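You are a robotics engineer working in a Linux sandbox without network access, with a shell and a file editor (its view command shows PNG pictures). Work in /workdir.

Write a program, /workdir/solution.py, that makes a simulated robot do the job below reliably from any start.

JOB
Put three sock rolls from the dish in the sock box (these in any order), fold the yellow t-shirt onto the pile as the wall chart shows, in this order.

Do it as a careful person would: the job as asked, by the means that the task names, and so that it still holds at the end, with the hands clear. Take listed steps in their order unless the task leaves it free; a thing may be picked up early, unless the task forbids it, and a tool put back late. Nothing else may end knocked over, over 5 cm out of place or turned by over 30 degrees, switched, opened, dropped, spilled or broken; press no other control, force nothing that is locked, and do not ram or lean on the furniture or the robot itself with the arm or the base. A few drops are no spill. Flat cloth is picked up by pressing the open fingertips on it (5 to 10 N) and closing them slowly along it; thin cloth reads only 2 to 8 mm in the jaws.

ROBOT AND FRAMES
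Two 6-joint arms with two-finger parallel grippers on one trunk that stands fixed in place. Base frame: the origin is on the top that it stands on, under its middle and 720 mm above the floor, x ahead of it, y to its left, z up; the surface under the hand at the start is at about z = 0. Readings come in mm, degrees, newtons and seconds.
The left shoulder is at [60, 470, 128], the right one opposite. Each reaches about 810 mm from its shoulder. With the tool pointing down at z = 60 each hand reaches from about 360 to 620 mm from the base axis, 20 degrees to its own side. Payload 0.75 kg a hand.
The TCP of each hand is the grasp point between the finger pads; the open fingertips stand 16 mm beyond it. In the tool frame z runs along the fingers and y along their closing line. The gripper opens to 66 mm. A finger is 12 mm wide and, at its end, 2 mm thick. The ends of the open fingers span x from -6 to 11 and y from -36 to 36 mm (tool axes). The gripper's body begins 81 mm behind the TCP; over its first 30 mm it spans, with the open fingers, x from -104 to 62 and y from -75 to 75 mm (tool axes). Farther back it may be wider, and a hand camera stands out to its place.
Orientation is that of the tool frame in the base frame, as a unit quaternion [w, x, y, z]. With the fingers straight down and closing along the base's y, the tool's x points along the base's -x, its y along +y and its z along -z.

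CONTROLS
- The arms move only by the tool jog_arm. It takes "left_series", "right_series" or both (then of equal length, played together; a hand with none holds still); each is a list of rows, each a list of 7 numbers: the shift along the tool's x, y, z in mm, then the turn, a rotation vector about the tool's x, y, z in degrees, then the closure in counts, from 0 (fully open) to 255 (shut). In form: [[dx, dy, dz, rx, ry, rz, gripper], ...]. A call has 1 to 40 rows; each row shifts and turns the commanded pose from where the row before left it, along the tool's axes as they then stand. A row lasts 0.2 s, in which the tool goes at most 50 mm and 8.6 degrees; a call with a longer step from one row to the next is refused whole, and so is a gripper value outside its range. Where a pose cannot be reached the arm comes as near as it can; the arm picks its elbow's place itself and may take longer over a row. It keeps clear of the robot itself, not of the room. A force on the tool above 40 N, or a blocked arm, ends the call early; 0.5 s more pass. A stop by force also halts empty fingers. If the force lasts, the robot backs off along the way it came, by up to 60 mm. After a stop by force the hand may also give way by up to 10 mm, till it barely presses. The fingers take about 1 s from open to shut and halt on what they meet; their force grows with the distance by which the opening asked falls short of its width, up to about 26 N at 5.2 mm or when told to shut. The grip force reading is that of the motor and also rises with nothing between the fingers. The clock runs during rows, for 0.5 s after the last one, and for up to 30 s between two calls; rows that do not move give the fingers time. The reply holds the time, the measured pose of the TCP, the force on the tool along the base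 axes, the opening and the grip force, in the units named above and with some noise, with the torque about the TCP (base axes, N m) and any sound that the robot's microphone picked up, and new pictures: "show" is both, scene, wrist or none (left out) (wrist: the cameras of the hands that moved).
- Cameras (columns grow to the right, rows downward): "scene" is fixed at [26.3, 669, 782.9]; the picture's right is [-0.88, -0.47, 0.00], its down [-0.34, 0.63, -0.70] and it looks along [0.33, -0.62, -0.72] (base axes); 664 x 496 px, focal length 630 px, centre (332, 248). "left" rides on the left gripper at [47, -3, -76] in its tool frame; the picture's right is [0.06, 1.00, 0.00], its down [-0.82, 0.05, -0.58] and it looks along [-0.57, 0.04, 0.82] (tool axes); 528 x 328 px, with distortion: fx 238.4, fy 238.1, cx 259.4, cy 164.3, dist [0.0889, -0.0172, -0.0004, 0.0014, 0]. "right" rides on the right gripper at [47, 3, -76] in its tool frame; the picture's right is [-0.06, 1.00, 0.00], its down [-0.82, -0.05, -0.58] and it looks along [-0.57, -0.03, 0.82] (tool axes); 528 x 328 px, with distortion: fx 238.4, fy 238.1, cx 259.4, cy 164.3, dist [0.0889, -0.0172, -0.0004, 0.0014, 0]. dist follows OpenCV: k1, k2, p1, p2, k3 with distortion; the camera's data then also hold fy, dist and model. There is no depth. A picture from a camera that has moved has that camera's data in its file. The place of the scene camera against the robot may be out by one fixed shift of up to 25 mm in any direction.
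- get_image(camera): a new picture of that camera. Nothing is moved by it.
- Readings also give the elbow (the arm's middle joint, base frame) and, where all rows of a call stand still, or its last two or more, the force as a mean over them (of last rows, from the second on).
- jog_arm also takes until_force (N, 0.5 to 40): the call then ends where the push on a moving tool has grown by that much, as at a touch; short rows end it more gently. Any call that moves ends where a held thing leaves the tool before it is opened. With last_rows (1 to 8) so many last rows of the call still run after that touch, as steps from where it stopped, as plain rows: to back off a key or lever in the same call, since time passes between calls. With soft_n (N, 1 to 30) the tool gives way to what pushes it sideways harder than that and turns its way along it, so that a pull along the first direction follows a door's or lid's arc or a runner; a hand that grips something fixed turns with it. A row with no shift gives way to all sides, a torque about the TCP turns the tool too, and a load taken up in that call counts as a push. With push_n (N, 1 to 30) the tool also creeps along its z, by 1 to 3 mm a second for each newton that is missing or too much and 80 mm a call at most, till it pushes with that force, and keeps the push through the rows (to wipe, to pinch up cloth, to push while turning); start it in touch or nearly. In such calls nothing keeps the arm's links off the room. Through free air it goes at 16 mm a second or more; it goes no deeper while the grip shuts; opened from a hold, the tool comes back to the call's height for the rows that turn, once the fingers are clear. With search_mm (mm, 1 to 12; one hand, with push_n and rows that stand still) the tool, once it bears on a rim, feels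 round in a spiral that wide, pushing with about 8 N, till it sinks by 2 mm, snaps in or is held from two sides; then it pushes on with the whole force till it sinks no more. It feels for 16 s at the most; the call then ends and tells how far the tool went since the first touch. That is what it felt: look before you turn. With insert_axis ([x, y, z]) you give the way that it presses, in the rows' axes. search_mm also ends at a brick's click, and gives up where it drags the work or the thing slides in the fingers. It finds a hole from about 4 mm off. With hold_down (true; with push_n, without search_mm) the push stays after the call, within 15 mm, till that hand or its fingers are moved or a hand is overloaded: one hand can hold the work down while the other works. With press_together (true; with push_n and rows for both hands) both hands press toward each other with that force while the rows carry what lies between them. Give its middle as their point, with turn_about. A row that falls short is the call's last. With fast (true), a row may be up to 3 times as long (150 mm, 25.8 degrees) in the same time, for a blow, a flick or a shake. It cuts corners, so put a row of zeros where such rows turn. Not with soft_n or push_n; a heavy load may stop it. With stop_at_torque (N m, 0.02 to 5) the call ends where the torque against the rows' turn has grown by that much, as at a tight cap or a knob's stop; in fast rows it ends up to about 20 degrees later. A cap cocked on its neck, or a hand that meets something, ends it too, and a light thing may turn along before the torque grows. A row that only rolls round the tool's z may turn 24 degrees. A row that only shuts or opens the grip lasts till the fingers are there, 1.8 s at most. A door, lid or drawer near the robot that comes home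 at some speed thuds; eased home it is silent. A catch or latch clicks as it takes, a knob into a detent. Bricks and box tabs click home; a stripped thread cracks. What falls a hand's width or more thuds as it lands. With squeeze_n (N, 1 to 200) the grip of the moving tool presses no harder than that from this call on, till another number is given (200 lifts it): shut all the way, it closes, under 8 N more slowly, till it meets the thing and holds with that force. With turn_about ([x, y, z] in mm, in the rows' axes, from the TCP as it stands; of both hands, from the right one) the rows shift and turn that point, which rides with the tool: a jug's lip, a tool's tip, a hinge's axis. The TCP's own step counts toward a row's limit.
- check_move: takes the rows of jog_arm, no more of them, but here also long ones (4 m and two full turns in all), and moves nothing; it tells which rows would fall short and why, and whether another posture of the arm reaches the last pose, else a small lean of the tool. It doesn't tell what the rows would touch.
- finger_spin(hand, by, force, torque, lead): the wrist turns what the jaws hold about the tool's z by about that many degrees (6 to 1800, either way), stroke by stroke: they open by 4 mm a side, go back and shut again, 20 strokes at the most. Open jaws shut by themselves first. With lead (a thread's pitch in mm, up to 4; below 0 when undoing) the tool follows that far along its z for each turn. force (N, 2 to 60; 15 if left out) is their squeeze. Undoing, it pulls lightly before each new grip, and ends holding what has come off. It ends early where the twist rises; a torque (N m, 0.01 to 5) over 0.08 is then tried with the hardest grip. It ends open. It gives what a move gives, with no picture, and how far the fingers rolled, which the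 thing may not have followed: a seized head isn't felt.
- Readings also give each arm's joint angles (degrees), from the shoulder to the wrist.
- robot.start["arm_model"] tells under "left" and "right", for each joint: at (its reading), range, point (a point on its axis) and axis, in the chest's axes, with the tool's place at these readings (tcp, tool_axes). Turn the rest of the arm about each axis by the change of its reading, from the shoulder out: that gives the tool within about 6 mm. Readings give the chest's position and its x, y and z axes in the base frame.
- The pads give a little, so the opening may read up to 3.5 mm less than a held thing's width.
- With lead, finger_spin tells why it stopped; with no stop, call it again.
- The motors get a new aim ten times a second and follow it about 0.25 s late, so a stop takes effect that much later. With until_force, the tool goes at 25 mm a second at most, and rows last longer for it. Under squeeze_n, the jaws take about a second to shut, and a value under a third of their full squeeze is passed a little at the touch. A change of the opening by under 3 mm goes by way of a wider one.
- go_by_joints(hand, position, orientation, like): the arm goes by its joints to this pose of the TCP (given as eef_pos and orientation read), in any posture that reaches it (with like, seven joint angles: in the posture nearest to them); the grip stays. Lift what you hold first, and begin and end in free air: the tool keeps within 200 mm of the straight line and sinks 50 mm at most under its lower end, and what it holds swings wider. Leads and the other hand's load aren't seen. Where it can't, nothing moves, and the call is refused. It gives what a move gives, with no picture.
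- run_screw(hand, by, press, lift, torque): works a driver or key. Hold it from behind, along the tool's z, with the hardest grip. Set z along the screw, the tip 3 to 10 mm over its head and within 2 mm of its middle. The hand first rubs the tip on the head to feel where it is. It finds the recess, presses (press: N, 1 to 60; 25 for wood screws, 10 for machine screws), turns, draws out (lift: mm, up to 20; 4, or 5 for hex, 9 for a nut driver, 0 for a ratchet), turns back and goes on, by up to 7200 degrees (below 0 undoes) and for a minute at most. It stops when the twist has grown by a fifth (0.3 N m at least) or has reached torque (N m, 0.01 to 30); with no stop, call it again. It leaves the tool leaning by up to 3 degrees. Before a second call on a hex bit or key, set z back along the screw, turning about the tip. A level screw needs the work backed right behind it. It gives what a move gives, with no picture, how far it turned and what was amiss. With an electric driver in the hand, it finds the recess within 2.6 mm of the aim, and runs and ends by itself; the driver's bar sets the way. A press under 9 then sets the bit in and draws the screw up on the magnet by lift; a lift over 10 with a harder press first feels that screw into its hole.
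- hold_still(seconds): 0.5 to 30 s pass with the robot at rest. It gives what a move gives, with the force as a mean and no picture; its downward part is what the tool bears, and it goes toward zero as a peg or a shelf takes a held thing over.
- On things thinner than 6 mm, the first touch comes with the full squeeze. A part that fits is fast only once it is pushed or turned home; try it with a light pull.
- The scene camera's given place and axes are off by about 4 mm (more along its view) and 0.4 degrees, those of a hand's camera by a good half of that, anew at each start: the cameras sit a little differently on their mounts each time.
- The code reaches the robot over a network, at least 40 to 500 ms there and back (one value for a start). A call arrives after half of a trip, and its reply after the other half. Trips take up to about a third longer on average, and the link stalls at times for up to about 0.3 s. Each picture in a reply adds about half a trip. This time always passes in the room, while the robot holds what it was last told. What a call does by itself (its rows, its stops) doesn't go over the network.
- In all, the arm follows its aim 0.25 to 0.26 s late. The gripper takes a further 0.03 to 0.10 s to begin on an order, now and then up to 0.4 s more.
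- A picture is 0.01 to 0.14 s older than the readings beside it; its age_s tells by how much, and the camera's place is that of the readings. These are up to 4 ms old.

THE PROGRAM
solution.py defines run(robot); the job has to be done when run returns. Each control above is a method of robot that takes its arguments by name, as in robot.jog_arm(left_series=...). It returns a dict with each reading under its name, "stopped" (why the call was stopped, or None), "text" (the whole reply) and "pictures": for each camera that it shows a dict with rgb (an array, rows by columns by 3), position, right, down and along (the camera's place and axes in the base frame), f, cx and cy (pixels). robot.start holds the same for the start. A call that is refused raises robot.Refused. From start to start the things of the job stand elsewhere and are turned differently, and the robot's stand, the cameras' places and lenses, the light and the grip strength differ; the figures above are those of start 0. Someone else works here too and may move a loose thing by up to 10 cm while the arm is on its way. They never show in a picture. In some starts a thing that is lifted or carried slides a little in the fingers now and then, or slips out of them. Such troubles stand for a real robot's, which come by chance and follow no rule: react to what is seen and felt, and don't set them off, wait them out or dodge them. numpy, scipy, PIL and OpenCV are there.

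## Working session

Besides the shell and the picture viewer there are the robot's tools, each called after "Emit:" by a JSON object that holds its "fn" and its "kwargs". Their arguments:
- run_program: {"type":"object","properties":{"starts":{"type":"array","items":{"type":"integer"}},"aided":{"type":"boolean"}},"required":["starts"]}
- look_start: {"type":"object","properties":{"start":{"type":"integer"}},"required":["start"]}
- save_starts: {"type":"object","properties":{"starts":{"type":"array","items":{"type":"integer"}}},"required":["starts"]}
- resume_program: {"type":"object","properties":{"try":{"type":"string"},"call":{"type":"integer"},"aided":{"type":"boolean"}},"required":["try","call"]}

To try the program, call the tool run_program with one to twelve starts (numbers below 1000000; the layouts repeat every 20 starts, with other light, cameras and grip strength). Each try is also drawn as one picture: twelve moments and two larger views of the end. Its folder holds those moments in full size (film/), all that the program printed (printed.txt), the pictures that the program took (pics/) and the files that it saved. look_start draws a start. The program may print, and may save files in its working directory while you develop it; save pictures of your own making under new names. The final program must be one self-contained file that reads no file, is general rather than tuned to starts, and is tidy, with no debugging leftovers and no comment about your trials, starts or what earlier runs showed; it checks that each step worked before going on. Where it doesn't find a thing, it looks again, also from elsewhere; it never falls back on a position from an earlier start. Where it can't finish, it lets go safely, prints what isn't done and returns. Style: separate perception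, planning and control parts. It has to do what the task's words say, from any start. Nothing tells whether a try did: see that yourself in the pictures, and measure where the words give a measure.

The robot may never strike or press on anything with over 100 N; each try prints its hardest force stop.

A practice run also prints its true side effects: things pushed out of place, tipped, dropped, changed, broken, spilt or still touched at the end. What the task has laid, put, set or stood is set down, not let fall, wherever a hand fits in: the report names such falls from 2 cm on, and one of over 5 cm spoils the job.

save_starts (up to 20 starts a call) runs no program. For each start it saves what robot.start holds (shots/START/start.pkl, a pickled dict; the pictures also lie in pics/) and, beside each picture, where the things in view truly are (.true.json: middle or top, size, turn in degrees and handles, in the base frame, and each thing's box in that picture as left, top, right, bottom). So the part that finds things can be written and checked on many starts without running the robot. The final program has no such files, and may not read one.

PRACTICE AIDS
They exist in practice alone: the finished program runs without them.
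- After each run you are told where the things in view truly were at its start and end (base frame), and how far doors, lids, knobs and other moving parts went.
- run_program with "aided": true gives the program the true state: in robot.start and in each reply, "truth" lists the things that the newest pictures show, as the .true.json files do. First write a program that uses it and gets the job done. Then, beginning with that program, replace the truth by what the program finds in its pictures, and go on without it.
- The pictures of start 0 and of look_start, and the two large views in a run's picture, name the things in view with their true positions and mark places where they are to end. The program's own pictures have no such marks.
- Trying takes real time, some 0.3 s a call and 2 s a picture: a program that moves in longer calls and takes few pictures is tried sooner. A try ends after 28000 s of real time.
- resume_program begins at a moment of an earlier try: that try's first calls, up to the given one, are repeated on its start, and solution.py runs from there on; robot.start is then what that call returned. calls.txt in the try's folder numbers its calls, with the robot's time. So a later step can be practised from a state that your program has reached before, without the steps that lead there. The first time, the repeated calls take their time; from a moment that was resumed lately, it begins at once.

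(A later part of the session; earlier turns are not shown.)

```bash
cd /workdir; cat src/30_planning.py
```

```text
# ---------------------------------------------------------------------------
# Planning
# ---------------------------------------------------------------------------

# Postures of the left arm, mirrored by the right: varied views of the room, and the whole table.
SURVEY = [(-12, -34, 121, -7, 37, 41), (3, -12, 101, -53, 101, 12), (-50, -21, 118, 17, 44, -1),
          (-23, 8, 42, -4, 97, -3), (-33, 9, 48, -14, 107, -19), (-50, -7, 55, 3, 117, -30),
          (-60, -24, 93, 59, 64, -58), (-53, -23, 95, -15, 72, -49), (-39, -25, 115, -29, 25, -72)]
OVERVIEW = (-19, -11, 38, -59, 100, -140)
ACROSS_THE_TABLE = (-68, 34, 38, -20, 33, -155)
CAMERA = np.array([47.0, 0.0, -76.0]) - TIP  # from the fingertips, tool axes
SIGHT = unit(np.array([-0.67, 0.0, 0.74]))  # the camera's clearest line between the open fingers

WORK_PLACE = np.array([320.0, -40.0, 0.0])
# What the cloth covers when it is more than a heap, when its lie can be guessed, and when that is plain.
LOOSE_AREA, OPEN_AREA, PLAIN_AREA = 50000.0, 85000.0, 112000.0
WIDEST_SPAN, SAFE_SPAN = 420.0, 270.0  # what the two sleeves allow, and what any two corners do

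CHEST_FOLD, HEM_FOLD = 92.0, 77.0  # from the middle of the shirt to its side folds
CHEST = 315.0  # from the hem to where the sleeves are folded in
TIP_INSET = 22.0  # how far inside an outer point the cloth is pinched
FINGER_ROOM = 32.0  # what a fingertip on the table keeps from other things
CURL = -18.0  # the tilt that curls a held edge of folded cloth, so that its corners do not droop
RIGHT_LIMIT = -638.0  # the y that no part of the right hand may pass

# A hold on an edge of the cloth: the inner finger stands `depth` inside the edge point.
# With a dip the hand leans outward, so that the outer fingertip is the lower one.
Pinch = namedtuple("Pinch", "edge outward depth gap pitch dip", defaults=[26, 36, 0, 0])


def viewing_pose(arm, target, distance, yaw, pitch):
    """A pose from which the target shows between the open fingers."""
    axes = turn(z=yaw) @ turn(y=180 - pitch)
    for _ in range(3):
        pose = arm.pose(target - axes @ (CAMERA + distance * SIGHT), yaw, pitch)
        axes = pose.axes
    return pose


def top_pose(arm, target, distance, slant=0.0):
    return viewing_pose(arm, target, distance, arm.azimuth(target) + 148 * arm.side, slant - 36)


def is_inside(block, point):
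    along, across = block.frame.local(point)
    return abs(along) < block.length / 2 - 5 and abs(across) < block.width / 2 - 5


def has_moved(before, now):
    return (length(now.frame.origin - before.frame.origin) > 14
            or abs(wrap(now.frame.yaw - before.frame.yaw, 180)) > 10)


def free_slot(box, socks):
    """The first of three places along the box that has room, else the roomiest."""
    slots = [box.frame.point(share * (box.length / 2 - 53)) for share in (-1, 0, 1)]
    slots.sort(key=lambda slot: slot[1])
    return max(slots, key=lambda slot: min([48] + [length(slot - sock.origin) for sock in socks]))


def middle_line(clutter):
    """The y on which to lay the shirt out so that its sleeves keep clear of other things."""
    def room(y):
        tips = [(x, y + side * 225) for x in (435, 485) for side in (1, -1)]
        return min(FINGER_ROOM + 15, clutter.room(tips).min())

    return max(np.arange(-20.0, -90, -5), key=room)


def is_well_placed(shirt, clutter):
    return abs(shirt.yaw) < 10 and length(shirt.point(SHIRT_LENGTH / 2) - [364, middle_line(clutter), 0]) < 55


def kept_clear(pinch, clutter):
    """The pinch moved into the cloth until its fingers have room beside other things, or None."""
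    for shift in range(0, 50, 4):
        edge = pinch.edge - shift * pinch.outward
        if clutter.room([edge + (gap - pinch.depth) * pinch.outward for gap in (0, pinch.gap)]).min() >= FINGER_ROOM:
            return pinch._replace(edge=edge)
    return None


def pinch_pose(arm, pinch, z):
    middle = pinch.edge - pinch.outward * (pinch.depth - pinch.gap / 2)
    yaw = arm.easy_yaw(middle, heading(pinch.outward) + 90)
    return arm.pose(at_height(middle, z), yaw, pinch.pitch, -pinch.dip * (direction(yaw + 90) @ pinch.outward))


def nearest_hold(arm, cloth, clutter, point):
    """The point of the outline nearest to the given one where the arm has reach and room, or None."""
    points = cloth.outline
    outward = points - cloth.centre
    spots = points - TIP_INSET * outward / np.linalg.norm(outward, axis=1, keepdims=True)
    points = points[(np.linalg.norm(spots - at_height(arm.shoulder), axis=1) < 690) & (spots[:, 0] > 110)
                    & (spots[:, 0] < 595) & (clutter.room(spots) > FINGER_ROOM + 20)]
    return points[np.linalg.norm(points - point, axis=1).argmin()] if len(points) else None


def holds_near(hands, cloth, clutter, points):
    """For each hand an outer point of the cloth near one of the two given, or None."""
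    tips = {hand: nearest_hold(hand.arm, cloth, clutter, point) for hand, point in share_out(hands, points).items()}
    a, b = tips.values()
    return tips if a is not None and b is not None and length(b - a) > 150 else None


def holds_on_heap(hands, cloth, clutter, whim):
    """Two far corners of a heap, not both at the far end, where the last holds come to lie."""
    def merit(tips):
        a, b = tips.values()
        span = length(b - a)
        return min(span, WIDEST_SPAN - span / 3) - 200 * (min(a[0], b[0]) > far) + whim * np.random.random()

    far = max(440, cloth.outline[:, 0].min() + 30)
    choices = (holds_near(hands, cloth, clutter, pair) for pair in combinations(cloth.corners(), 2))
    return max(filter(None, choices), key=merit, default=None)


def trailing_corners(cloth, way):
    """The two corners that hung lowest when the cloth was drawn out a way along x."""
    return [cloth.extreme(unit(np.array([-way, side, 0.0]))) for side in (0.8, -0.8)]


def both_sides(frame, along, across):
    return [frame.point(along, across), frame.point(along, -across)]


def share_out(hands, points):
    """A point for each hand, such that the arms do not cross."""
    def ways(order):
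        return sum(length(point - hand.arm.shoulder) for hand, point in zip(hands, order))

    return dict(zip(hands, min(permutations(points), key=ways)))


def tip_pinch(arm, cloth, tip):
    """A hold just inside an outer point of rumpled cloth."""
    outward = unit(tip - cloth.centre)
    spot = cloth.extreme(outward, tip, 30) - TIP_INSET * outward
    return Pinch(spot, direction(arm.azimuth(spot) + 90), 20, 40, 20)


def side_of(frame, hand):
    """The level direction across the frame toward a hand's own side."""
    return frame.across * np.sign(frame.across[1] * hand.side)


def hem_corner(cloth, shirt, outward):
    return cloth.extreme(unit(outward - shirt.along), shirt.origin + HALF_WIDTH * outward, 60)


def hem_pinch(cloth, hem, outward):
    inside = hem_corner(cloth, hem, outward) - 18 * outward + 30 * hem.along
    return Pinch(cloth.exit(inside, -hem.along), -hem.along, pitch=15)


def collar_pinch(cloth, folded, outward):
    """A hold on folded cloth at its collar end, beside the collar."""
    side = cloth.exit(folded.frame.point(folded.length / 2 - 45), outward)
    return Pinch(cloth.exit(side - 20 * outward, folded.frame.along), folded.frame.along, 41, 50, 28, 6)


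def pair_poses(hands, middle, span, pitch):
    """Both hands facing each other across the table, their jaws closing fore and aft.

    They bow the cloth a little, so that its sides curl toward the table when it is drawn to the robot.
    """
    return {hand: hand.arm.pose(np.add(middle, [0, hand.side * span / 2, 0]), -80 * hand.side, pitch)
            for hand in hands}


def laying_path(way):
    """The (x, z, pitch) of hands that lower a hanging cloth and draw it out along x."""
    start, end = (580, 168) if way < 0 else (125, 552)
    return [(start + 25 * way, 470, 60), (start, 420, 55), (start + 100 * way, 320, 45),
            (start + 280 * way, 140, 30), (end - 70 * way, 50, 25), (end, 14, 25)]


def quarter_turn_path():
    """The (middle, heading from the right hand to the left, pitch) that sets hanging cloth down crosswise."""
    return [((360, -50, 300), 90, 40), ((335, -70, 380), 120, 55), ((335, -100, 380), 150, 55),
            ((335, -170, 350), 180, 58), ((335, -135, 200), 183, 42), ((335, -50, 60), 185, 25),
            ((335, -10, 14), 185, 20)]


def arc(start, end, rise, points=8):
    """Half an ellipse from one point over to another, `rise` times as high as a half circle."""
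    angles = np.linspace(0, np.pi, points + 1)[1:]
    return [start + (end - start) * (1 - np.cos(t)) / 2 + UP * rise * np.sin(t) * length(end - start) / 2
            for t in angles]


def sleeve_pinch(cloth, shirt, outward):
    return Pinch(cloth.exit(shirt.point(CHEST), outward), outward)


def flank_pinch(cloth, shirt, outward):
    inside = hem_corner(cloth, shirt, outward) + 20 * shirt.along - 30 * outward
    return Pinch(cloth.exit(inside, outward), outward, 22, 32)


def folded_reach(reach, half, z):
    """How far from the middle to set down a hold, at a height, for a fold `half` from the middle."""
    rolled_in = reach < 115  # the sleeve's fold has taken the edge along, and hides how much cloth there is
    return min(36 if rolled_in else 55, 2 * half - reach + 0.6 * z)


def rolling_path(hold, hem, along):
    """The (point, lean) of hands that draw the cloth away from the trunk, then roll its end over the hem.

    They rise late and come down steeply, since a flat pull would drag the lower half along.
    """
    shift = along * np.clip(min(190 - hem[0], 585 - hold[0]), 0, 60)
    start, end = hold + shift, hem + shift - 10 * along
    return [(at_height(start + share * (end - start), z), lean) for share, z, lean in
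            ((0, 22, 6), (0.06, 55, 4), (0.2, 90, 4), (0.5, 112, 8), (0.8, 132, 10), (0.915, 132, 11),
             (0.97, 92, 12), (0.995, 60, 12), (1, 30, 12))]


def place_beside(pile):
    """Where the folded shirt should lie to be drawn sideways onto the pile."""
    ahead = pile.ahead()
    return Frame((np.clip(ahead.point(8, 400)[0], 270, 410), -70),
                 pile.yaw - ahead.yaw + np.clip(ahead.yaw, -15, 15))


def side_pose(arm, tip, frame, tilt):
    """A pose for holding the right side of folded cloth, the fingers tilted toward its middle."""
    return arm.pose(tip, frame.yaw, 0, tilt)


def tilt_within_limit(tip, tilt):
    """The tilt, up to the one wished, at which the right hand stays inside the side limit."""
    angles = np.radians(np.arange(45))
    sticks_out = np.maximum(216 * np.sin(angles) + 42, 115 * np.sin(angles) + 78 * np.cos(angles))
    return min(tilt, np.degrees(angles[tip[1] - sticks_out > RIGHT_LIMIT].max(initial=0)))


def dragging_path(pile, hold):
    """The (point, tilt) of the hand that draws folded cloth onto the pile by a hold on its right side.

    It comes along the line through the cloth's middle and the hold, so that the cloth does not swing round,
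    and high over the pile's edge, so that the cloth does not take the top shirt along.
    """
    off_the_arm = np.clip(240 - length(pile.origin - at_height(Arm(-1).shoulder)), 0, 6)
    end = pile.point(hold[0] + off_the_arm, hold[1] - 4)
    back = pile.across - pile.along * (hold[0] + 2) / 100
    return [(end + to_go * back + z * UP, tilt) for to_go, z, tilt in
            ((265, 82, CURL), (225, 104, CURL), (160, 118, CURL), (110, 136, CURL), (70, 132, CURL),
             (38, 106, CURL / 3), (16, 80, 25), (0, 66, 25))]


def as_stacked(packet):
    """A folded shirt as it will be once the pull onto the pile has drawn it wider and evened it."""
    return packet._replace(length=packet.length - 3, width=packet.width + 8, stray=packet.stray - 3)


def flaws_of(packet, pile):
    """What keeps a folded shirt from being neat and of the pile's size."""
    flaws = {"its length is off": abs(packet.length - pile.length) > 17,
             "its width is off": abs(packet.width - pile.width) > 17,
             "it is not square": packet.fill < 0.92,
             "something sticks out": packet.stray > 15,
             "its collar is not in the middle on top": abs(packet.collar) > 22}
    return [flaw for flaw, found in flaws.items() if found]


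def flaws_on_pile(packet, pile):
    """The same, and what keeps it from lying smooth and flush on the pile."""
    shift = np.abs(pile.frame.local(packet.frame.origin))
    edges = shift + np.abs([packet.length - pile.length, packet.width - pile.width]) / 2
    flaws = {"it is not smooth": packet.lump > 17,
             "it lies askew": abs(wrap(packet.frame.yaw - pile.frame.yaw)) > 9,
             "it is off the pile's edges": edges.max() > 17 or packet.bare > 3500}
    return flaws_of(packet, pile) + [flaw for flaw, found in flaws.items() if found]
```

```bash
cd /workdir; cat src/20_perception.py
```

```text
# ---------------------------------------------------------------------------
# Perception: pictures and calibration
# ---------------------------------------------------------------------------

# A finger's corners in tool axes, y counted outward from its pad.
FINGER = np.array([[-7, -1.5, 17], [12, -1.5, 17], [-7, 4, 17], [12, 4, 17],
                   [-40, 10, -58], [31, 6, -58], [-40, 40, -58], [31, 30, -58]], float)


def disc(radius):
    return cv2.getStructuringElement(cv2.MORPH_ELLIPSE, (2 * radius + 1,) * 2)


def opened(mask, radius):
    return cv2.morphologyEx(mask.astype(np.uint8), cv2.MORPH_OPEN, disc(radius)) > 0


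def grown(mask, radius):
    return cv2.dilate(mask.astype(np.uint8), disc(radius)) > 0


def blobs(mask, least):
    """The connected parts of a mask with at least so many cells, largest first."""
    _, labels, stats, _ = cv2.connectedComponentsWithStats(mask.astype(np.uint8))
    sizes = stats[:, cv2.CC_STAT_AREA]
    return [labels == k for k in np.argsort(-sizes) if k > 0 and sizes[k] >= least]


class View:
    """A hand camera's picture, placed by the arm's calibrated joints."""

    def __init__(self, picture, arm, joints, gap):
        self.rgb, self.arm, self.joints = np.asarray(picture["rgb"]), arm, joints
        self.lens = np.array([[picture["f"], 0, picture["cx"]], [0, picture["fy"], picture["cy"]],
                              [0, 0, 1]], float)
        self.distortion = np.array(picture["dist"], float)
        tool = arm.forward(joints)
        self.mount = Pose(tool.axes.T @ (picture["position"] - tool.tip),
                          tool.axes.T @ np.array([picture[k] for k in ("right", "down", "along")]).T)
        self.clear = self._clear_of_fingers(gap)
        self.glare = self.rgb[..., 0] >= 250  # redder than the picture can show

    def camera(self):
        tool = self.arm.forward(self.joints + self.arm.offsets)
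        twist, shift = self.arm.camera_error.reshape(2, 3)
        return tool.tip + tool.axes @ (self.mount.tip + shift), tool.axes @ self.mount.axes @ turn(*twist)

    def _pixels(self, seen):
        """Pixels of points given in the camera's axes."""
        flat = seen[..., :2] / np.maximum(seen[..., 2:], 1.0)
        r2 = np.minimum((flat * flat).sum(-1, keepdims=True), 3.0)
        flat = flat * (1 + self.distortion[0] * r2 + self.distortion[1] * r2 * r2)
        return flat * self.lens.diagonal()[:2] + self.lens[:2, 2]

    def _clear_of_fingers(self, gap):
        clear = np.pad(np.ones(np.subtract(self.rgb.shape[:2], 2), np.uint8), 1)
        for side in (1, -1):
            corners = (FINGER + [0, gap / 2, 0]) * [1, side, 1] - TIP
            pixels = self._pixels((corners - self.mount.tip) @ self.mount.axes)
            cv2.fillConvexPoly(clear, cv2.convexHull(pixels.astype(np.int32)), 0)
        return clear > 0

    def project(self, points):
        origin, axes = self.camera()
        return self._pixels((points - origin) @ axes)

    def bearings(self, pixels):
        """Unit rays through pixels, in the camera's axes."""
        flat = cv2.undistortPoints(np.reshape(pixels, (-1, 1, 2)).astype(float), self.lens, self.distortion)
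        rays = np.c_[flat[:, 0], np.ones(len(flat))]
        return rays / np.linalg.norm(rays, axis=1, keepdims=True)

    def tints(self):
        """The log ratios red to green and green to blue, which shadows hardly change."""
        return -np.diff(np.log(cv2.GaussianBlur(self.rgb.astype(np.float32), (0, 0), 0.8) + 6))

    def robot_parts(self):
        """Pixels that show the fingers or something else dark and grey."""
        red, yellow = np.moveaxis(self.tints(), 2, 0)
        dark = (self.rgb.max(2) < 62) & (np.abs(red - 0.1) < 0.22) & (np.abs(yellow - 0.1) < 0.25)
        return ~self.clear | opened(dark, 3)

    def sample(self, image, points):
        """The image's values where the points of a two-dimensional array appear; 0 outside."""
        pixels = np.clip(self.project(points), -9, 9999).astype(np.float32)
        return cv2.remap(image.astype(np.float32), pixels[..., 0], pixels[..., 1], cv2.INTER_LINEAR)


def common_rays(views):
    """Pairs of rays to the same spot from two views, as view indices and bearings."""
    sift, matcher = cv2.SIFT_create(nfeatures=900, contrastThreshold=0.02), cv2.BFMatcher()
    features = {}
    for index, view in enumerate(views):
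        usable = ~grown(view.robot_parts(), 5)
        points, marks = sift.detectAndCompute(view.rgb[..., 1].copy(), usable.astype(np.uint8))
        if len(points) > 1:
            features[index] = view.bearings([p.pt for p in points]), np.sqrt(marks)
    pairs = []
    for i, j in combinations(features, 2):
        for best, second in matcher.knnMatch(features[i][1], features[j][1], k=2):
            if best.distance < 0.75 * second.distance:
                pairs.append((i, j, features[i][0][best.queryIdx], features[j][0][best.trainIdx]))
    return [np.array(column) for column in zip(*pairs)]


def calibrate(views, arms):
    """Set the joint and camera errors at which the rays to common spots meet; tell how many do."""
    first, second, bearings_a, bearings_b = common_rays(views)
    likely = np.tile([0.8, 0.4, 0.4, 2.0, 1.5, 2.5] + [0.15] * 3 + [1.5] * 3, len(arms))

    def misses(errors):
        for arm, part in zip(arms, errors.reshape(-1, 2, 6)):
            arm.offsets, arm.camera_error = part
        origins, axes = map(np.array, zip(*(view.camera() for view in views)))
        a = np.einsum("nij,nj->ni", axes[first], bearings_a)
        b = np.einsum("nij,nj->ni", axes[second], bearings_b)
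        base = origins[second] - origins[first]
        plane_a, plane_b = np.cross(base, a), np.cross(base, b)
        return np.degrees((plane_a * b).sum(1) / np.sqrt((plane_a ** 2 + plane_b ** 2).sum(1) + 1))

    errors = np.zeros(len(likely))
    for slack in (4.0, 2.0, 1.0, 0.5, 0.3, 0.2, 0.2, 0.2):
        excess = (misses(errors) / slack) ** 2
        weights = 1 / (slack * np.sqrt((1 + excess) * (1 + excess / 4)))
        errors = least_squares(lambda x: np.r_[weights * misses(x), x / likely], errors,
                               x_scale=likely, max_nfev=4).x
    return int((np.abs(misses(errors)) < 0.3).sum())


# ---------------------------------------------------------------------------
# Perception: things on the table
# ---------------------------------------------------------------------------

CELL = 2.0
GRID = np.stack(np.meshgrid(np.arange(-60, 690, CELL), np.arange(-640, 590, CELL), 0.0,
                            indexing="ij"), -1)[:, :, 0]

# Positive where a pixel's tints, less the table's, are those of the colour. Sunlight washes both out.
COLOURS = {
    "yellow": lambda red, yellow: yellow - np.clip(0.32 + 1.2 * red, 0.06, 0.27),
    "red": lambda red, yellow: np.minimum(red - 0.36, -yellow),
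    "pink": lambda red, yellow: np.minimum(red - 0.05, -yellow - 0.22),
    "blue": lambda red, yellow: -red - 0.36,
    "neither shirt nor table": lambda red, yellow: np.maximum(-red - 0.45, -yellow - 0.17),
}
SOCK_AREA, SOCK_MIDDLE, BOX_RIM, PILE_TOP = 2500.0, 22.0, 55.0, 42.0

# The spread shirt's outline on one side, along and across from the middle of the hem.
HALF_WIDTH, SHIRT_LENGTH = 156.0, 428.0
HEM_END = [(0, 0), (0, HALF_WIDTH), (110, HALF_WIDTH)]
INSIDE_FLANK = [(110, 148), (258, 148), (380, 126)]
COLLAR_END = [(415, 0), (SHIRT_LENGTH, 55), (398, 120)]
SLEEVE_TIP = (325, 232)
HALF_SHIRT = np.array([(0, 0), (0, HALF_WIDTH), (245, HALF_WIDTH), (245, 182), SLEEVE_TIP, (392, 133),
                       (SHIRT_LENGTH, 55), (415, 0)])

NECKLINE_SHOWS = 1.1
PILE_ROUNDING = 1.05  # how much larger a shirt of the pile is than its rounded top looks

Block = namedtuple("Block", "frame length width")


def learn_table_tint(views, arm):
    red, yellow, clear, glare = np.array([
        view.sample(np.dstack([view.tints(), view.clear, view.glare]), GRID[80:350:4, 50:570:4])
        for view in views if view.arm is arm]).T
    usual = np.median(yellow[clear > 0.99])
    bare = (clear > 0.99) & (np.abs(yellow - usual) < 0.08)
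    arm.table_tint = np.array([np.median(red[bare & (glare <= glare[bare].min())]), usual])


def colour_score(view, colour):
    red, yellow = np.moveaxis(view.tints() - view.arm.table_tint, 2, 0)
    return COLOURS[colour](red + 0.35 * (view.glare & (yellow < -0.2)), yellow)


def colour_at(view, colour, points):
    """For a two-dimensional array of points: 1 where the colour shows, -1 where another, 0 unseen."""
    layers = view.sample(np.dstack([colour_score(view, colour), ~grown(view.robot_parts(), 1)]), points)
    return (np.sign(layers[..., 0]) * (layers[..., 1] > 0.99)).astype(np.int8)


def top_view(view, colour, z=0.0):
    """Where the colour shows on the table's grid, raised to a height."""
    return colour_at(view, colour, GRID + z * UP)


def agreed(views, colour, z):
    """Where some view shows the colour and none shows another."""
    seen = np.array([top_view(view, colour, z) for view in views])
    return (seen.max(0) > 0) & (seen.min(0) >= 0)


def cells_at(points):
    cells = np.clip((np.asarray(points)[..., :2] - GRID[0, 0, :2]) / CELL, 0, np.subtract(GRID.shape[:2], 1))
    return tuple(cells.round().astype(int).T)


def outline_points(*polylines):
    """Evenly spaced (along, across) points on half outlines and on their mirror images."""
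    legs = [np.linspace(a, b, int(length(np.subtract(b, a)) / 10), endpoint=False)
            for line in polylines for a, b in zip(line, line[1:])]
    return np.concatenate(legs + [leg * [1, -1] for leg in legs])


class Patch:
    """A connected area on the table's grid."""

    def __init__(self, mask):
        self.mask = mask
        self.area, self.centre = mask.sum() * CELL ** 2, GRID[mask].mean(0)
        contours, _ = cv2.findContours(mask.astype(np.uint8), cv2.RETR_EXTERNAL, cv2.CHAIN_APPROX_NONE)
        self.contour = max(contours, key=len)
        self.rim = tuple(self.contour[:, 0, ::-1].T)
        self.outline = GRID[self.rim]

    def corners(self):
        hull = cv2.approxPolyDP(cv2.convexHull(self.contour), 5 / CELL, True)
        return GRID[tuple(hull[:, 0, ::-1].T)]

    def covers(self, points):
        return self.mask[cells_at(points)]

    def extreme(self, toward, near=None, within=np.inf):
        """The outline's farthest point in a direction, optionally only of those near a place."""
        points = self.outline
        if near is not None:
            distances = np.linalg.norm(points - at_height(near), axis=1)
            points = points[distances <= max(within, distances.min() + 5)]
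        return points[points @ toward >= (points @ toward).max() - 1.5].mean(0)

    def exit(self, start, toward):
        """Where a line through a point, followed in a direction, last leaves the patch."""
        line = Frame(start, heading(toward))
        along, across = line.local(self.outline)
        return line.point(along[np.abs(across) <= np.abs(across).min() + 3].max())

    def fit(self, frame, template):
        """The frame near the given one that lays the template on the outline, and the gaps."""
        tree = cKDTree(self.outline)

        def gaps(x):
            return tree.query(Frame(x, x[2]).place(template))[0]

        x = minimize(lambda x: np.log1p((gaps(x) / 6) ** 2).mean(), [*frame.origin[:2], frame.yaw],
                     method="Nelder-Mead", options={"xatol": 0.1, "initial_simplex": np.add(
                         [*frame.origin[:2], frame.yaw], np.eye(4, 3) * [8, 8, 2])}).x
        return Frame(x, x[2]), gaps(x)


def largest_patch(mask, least_area):
    parts = blobs(opened(mask, 1), least_area / CELL ** 2)
    return Patch(binary_fill_holes(parts[0])) if parts else None


def find_block(view, colour, low, high):
    """The rectangle round a coloured thing that reaches from one height to another."""
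    seen = top_view(view, colour, high)
    patch = largest_patch(seen > 0, 14000)
    if patch is None:
        return None
    upper = patch.outline[~grown(seen == 0, 2)[patch.rim]]
    if len(upper) < 0.85 * len(patch.outline):
        return None
    origin = view.camera()[0]
    lower = origin + (upper - origin) * (origin[2] - low) / (origin[2] - high)

    def reaches(yaw):
        """How far the outline's rays are sure to be from the middle, toward the four sides."""
        sides = np.array([direction(yaw + angle) for angle in (0, 90, 180, 270)]).T
        return np.minimum((upper - patch.centre) @ sides, (lower - patch.centre) @ sides)

    yaw = cv2.minAreaRect(patch.outline[:, :2].astype(np.float32))[2]
    yaw = least_squares(lambda x: (reaches(x[0]) - x[1:]).max(1),
                        [yaw, *np.percentile(reaches(yaw), 92, axis=0)], loss="cauchy", f_scale=2).x[0]
    front, left, back, right = np.percentile(reaches(yaw), 97, axis=0)
    middle = Frame(patch.centre, yaw).point((front - back) / 2, (left - right) / 2)
    if front + back > left + right:
        return Block(Frame(middle, yaw), front + back, left + right)
    return Block(Frame(middle, yaw + 90), left + right, front + back)


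def find_box(view):
    return find_block(view, "blue", 0.0, BOX_RIM)


def find_socks(view):
    """A frame for each sock roll that is seen whole, along its length."""
    seen, socks = top_view(view, "red", SOCK_MIDDLE), []
    unseen = grown(view.sample(view.clear, GRID + SOCK_MIDDLE * UP) < 0.99, 1)
    for blob in blobs(opened(seen > 0, 2), 0.5 * SOCK_AREA / CELL ** 2):
        points = GRID[blob]
        ray = unit(view.camera()[0] - points.mean(0))
        count = max(1, round(len(points) * CELL ** 2 * ray[2] / SOCK_AREA))
        if count > 3 or unseen[blob].sum() > 12:
            continue
        _, labels, _ = cv2.kmeans(points.astype(np.float32), count, None,
                                  (cv2.TERM_CRITERIA_MAX_ITER, 20, 0), 4, cv2.KMEANS_PP_CENTERS)
        for part in (points[labels[:, 0] == k] for k in range(count)):
            slant = ray[:2] / ray[2] * 9.0  # the roll's height smears it along the line of sight
            spread = np.cov(part[:, :2].T) - np.outer(slant, slant)
            socks.append(Frame(part.mean(0), heading(np.linalg.eigh(spread)[1][:, 1])))
    return socks


def find_neckline(view, shirt, z=3.0, leeway=14):
    """How clearly a thin dark line follows the deep curve of the collar's front, and where across."""
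    half = 56 + leeway
    spots = np.stack(np.meshgrid(np.arange(320.0, 420), np.arange(-half, half + 1), indexing="ij"), -1)
    shade = np.log(view.sample(view.rgb[..., 1], shirt.place(spots) + z * UP) + 6)
    lines = cv2.GaussianBlur(shade, (0, 0), 3.0) - cv2.GaussianBlur(shade, (0, 0), 1.2)
    across, middles = np.arange(-36, 37), np.arange(-leeway, leeway + 1, 2)
    curves = [[lines[low + (bend * across ** 2).astype(int), half + middle + across] for middle in middles]
              for low in range(42 - leeway, 40 + leeway) for bend in (0.009, 0.011, 0.0135)]
    strengths = np.percentile(curves, 35, axis=2).max(0) / max(np.median(np.abs(lines)), 1e-3)
    return strengths.max(), middles[strengths.argmax()]


def find_collar(view, folded, z):
    """The neckline at the end that a folded shirt's frame points at."""
    return find_neckline(view, Frame(folded.frame.point(folded.length / 2 - SHIRT_LENGTH), folded.frame.yaw), z, 24)


def find_pile(view):
    """The top shirt of the pile, its frame pointing at the collar."""
    pile = find_block(view, "pink", PILE_TOP - 16, PILE_TOP - 5)
    if pile is None:
        return None
    size = np.multiply(pile[1:], PILE_ROUNDING)
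    ways_round = [Block(Frame(pile.frame.origin, pile.frame.yaw + angle), *size) for angle in (0, 180)]
    return max(ways_round, key=lambda block: find_collar(view, block, PILE_TOP - 2))


class Clutter:
    """Where other things stand on the table. What the shirt covers stays as it was last seen."""

    def __init__(self):
        self.distances = np.full(GRID.shape[:2], np.inf)

    def update(self, views, cloth):
        taken = opened(agreed(views, "neither shirt nor table", 8.0), 3)
        taken |= (self.distances == 0) & grown(cloth.mask, 3)
        self.distances = CELL * cv2.distanceTransform((~taken).astype(np.uint8), cv2.DIST_L2, 5)

    def room(self, points):
        return self.distances[cells_at(points)]


# ---------------------------------------------------------------------------
# Perception: the shirt
# ---------------------------------------------------------------------------

def find_cloth(views, z=4.0):
    return largest_patch(agreed(views, "yellow", z), 6000)


def hangs_under(view, tip):
    """Whether cloth hangs in the air under a point."""
    spots = np.array([[tip + [x, 0, -z] for x in range(-90, 91, 10)] for z in range(200, 321, 20)])
    return (colour_at(view, "yellow", spots) > 0).mean() > 0.1


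def refine_cloth(cloth, view, z=4.0):
    """The footprint with what a view from close by shows of it put in."""
    seen = top_view(view, "yellow", z)
    near = np.linalg.norm(GRID - at_height(view.camera()[0]), axis=2) < 150
    return largest_patch(np.where(near & (seen != 0), seen > 0, cloth.mask), 6000) or cloth


def find_lie(cloth):
    """The frame of the whole shirt that contains the cloth and shares most of its outline."""
    corner = np.array([-400, -600])
    polygon = (np.r_[HALF_SHIRT, HALF_SHIRT[::-1] * [1, -1]] - corner) / CELL
    inside = cv2.fillPoly(np.zeros((600, 600), np.uint8), [polygon[:, ::-1].astype(np.int32)], 1)
    depth, distance = (CELL * cv2.distanceTransform(mask, cv2.DIST_L2, 5) for mask in (inside, 1 - inside))
    merit = np.exp(-((depth + distance) / 11) ** 2) - np.clip((distance - 8) / 20, 0, 1.5)
    centres = np.stack(np.meshgrid(range(110, 350, 8), range(-96, 97, 8)), -1).reshape(-1, 1, 2)
    fits = []
    for frame in (Frame(cloth.centre, yaw) for yaw in range(0, 360, 6)):
        cells = np.clip((np.transpose(frame.local(cloth.outline[::6])) + centres - corner) / CELL, 0, 599)
        merits = merit[tuple(cells.astype(int).T)].mean(0)
        fits.append((merits.max(), Frame(frame.point(*-centres[merits.argmax(), 0]), frame.yaw)))
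    return max(fits, key=lambda fit: fit[0])[1]


def find_hem(cloth):
    """A frame at a square end of the hem's width that faces the robot, pointing into the cloth."""
    best, least = None, 6.5
    for a, b in combinations(cloth.corners() if cloth.area > 65000 else [], 2):
        frame = Frame((a + b) / 2, wrap(heading(b - a) + 90, 180))
        if (abs(length(b - a) - 2 * HALF_WIDTH) < 50 and abs(frame.yaw) < 40
                and frame.local(cloth.outline)[0].min() > -45):
            frame, gaps = cloth.fit(frame, outline_points(HEM_END))
            if gaps.mean() < least:
                best, least = frame, gaps.mean()
    log("hem", best and (round(least, 1), best.origin, round(best.yaw)), cloth.area)  #DEV
    return best


def find_flat_shirt(cloth, hem, slack):
    """The frame from the hem's middle toward the collar, if the body lies flat."""
    frame, gaps = cloth.fit(hem, outline_points(HEM_END, COLLAR_END))
    lacking = 1 - cloth.covers(frame.place(outline_points(INSIDE_FLANK))).mean()
    log("body", frame.origin, round(frame.yaw, 1), gaps.mean().round(1), round(lacking, 2))  #DEV
    return frame if gaps.mean() < 4.5 * slack and lacking < 0.07 * slack ** 2 else None


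def edge_distance(view, start, outward):
    """How far from a point the cloth ends in a direction, seen from close by; None if hidden."""
    spots = np.stack(np.meshgrid(np.arange(45.0, 140), np.arange(-30.0, 31, 5)), -1)
    seen = colour_at(view, "yellow", Frame(start, heading(outward)).place(spots) + 11 * UP)
    ends = [spots[0, k, 0] for line in seen for k in np.flatnonzero(np.diff(line) == -2)[-1:]]
    return float(np.median(ends)) if len(ends) > 3 else None


def find_oblong(cloth, yaw):
    """The rectangle of folded cloth, pointing roughly at a yaw, and how far the outline strays."""
    def strays(x):
        along, across = Frame(x, x[2]).local(cloth.outline)
        return np.maximum(np.abs(along) - x[3], np.abs(across) - x[4])

    reaches = np.percentile(np.abs(Frame(cloth.centre, yaw).local(cloth.outline)), 80, axis=1)
    x = least_squares(strays, [*cloth.centre[:2], yaw, *reaches], loss="cauchy", f_scale=3).x
    frame = Frame(x, x[2])
    collar = np.percentile(frame.local(cloth.outline)[0], 98)
    log("OBLONG", frame.point((collar - x[3]) / 2)[:2], np.array([frame.yaw, collar + x[3], 2 * x[4], strays(x).max(), strays(x).min()]))  #DEV
    return Block(Frame(frame.point((collar - x[3]) / 2), x[2]), collar + x[3], 2 * x[4]), strays(x).max()


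def long_axis(cloth, yaw):
    """The heading of the cloth's longer side that is nearer to a yaw."""
    _, (first, second), angle = cv2.minAreaRect(cloth.outline[:, :2].astype(np.float32))
    return yaw + wrap(angle + 90 * (second > first) - yaw, 180)


def find_upper_face(views, cloth, base):
    """Points on the cloth, at the heights above a base at which the views agree."""
    def grain(view):
        shade = np.log(view.rgb[..., :2].astype(np.float32) + 6).mean(2)
        fine = cv2.GaussianBlur(shade, (0, 0), 0.7) - cv2.GaussianBlur(shade, (0, 0), 3.0)
        return np.dstack([np.tanh(fine / 0.03), ~grown(view.robot_parts(), 4)])

    window = tuple(slice(max(0, cells.min() - 5), cells.max() + 5) for cells in cloth.rim)
    grains, heights, mismatch = [grain(view) for view in views], np.arange(-4.0, 72, 2), []
    for z in base + heights:
        seen = [view.sample(image, GRID[window] + z * UP).T for view, image in zip(views, grains)]
        sums = sum((a[1] * b[1] > 0.99) * np.array([(a[0] - b[0]) ** 2, a[0] ** 2 + b[0] ** 2])
                   for a, b in combinations(seen, 2))
        mismatch.append(np.divide(*gaussian_filter(sums + 1e-7, (0, 2.6, 2.6))).T)
    best = (mismatch + gaussian_filter(mismatch, (2, 6, 6))).argmin(0)
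    inner = ~grown(~cloth.mask, 6)[window]
    return GRID[window][inner] + gaussian_filter(median_filter(heights[best], 7), 1.5)[inner, None] * UP


# A folded shirt: its rectangle and the share of it that the cloth fills, how far cloth sticks out and
# stands up, where it is highest, its collar's offset, and the area of the pile that shows round it.
Packet = namedtuple("Packet", "frame length width fill stray lump peak collar bare")


def find_packet(views, yaw, base):
    """The folded shirt on a base of this height, its collar roughly toward the yaw."""
    cloth = find_cloth(views[-1:], base + 18)
    if cloth is None:
        return None
    block, stray = find_oblong(cloth, yaw)
    face = find_upper_face(views, cloth, base)
    peak = face[face[:, 2].argmax()]
    strength, collar = find_collar(views[-1], block, base + 16)
    log("PACKET", base, np.array([*block[1:], stray, cloth.area / block[1] / block[2] * 100, peak[2], np.median(face[:, 2]), strength, collar]))  #DEV
    pink = GRID[opened(top_view(views[-1], "pink", base) > 0, 1)]
    bare = (np.linalg.norm(pink - cloth.centre, axis=1) < 220).sum() * CELL ** 2
    return Packet(*block, cloth.area / block.length / block.width, stray, peak[2] - np.median(face[:, 2]), peak,
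                  collar if strength > NECKLINE_SHOWS else np.inf, bare)
```

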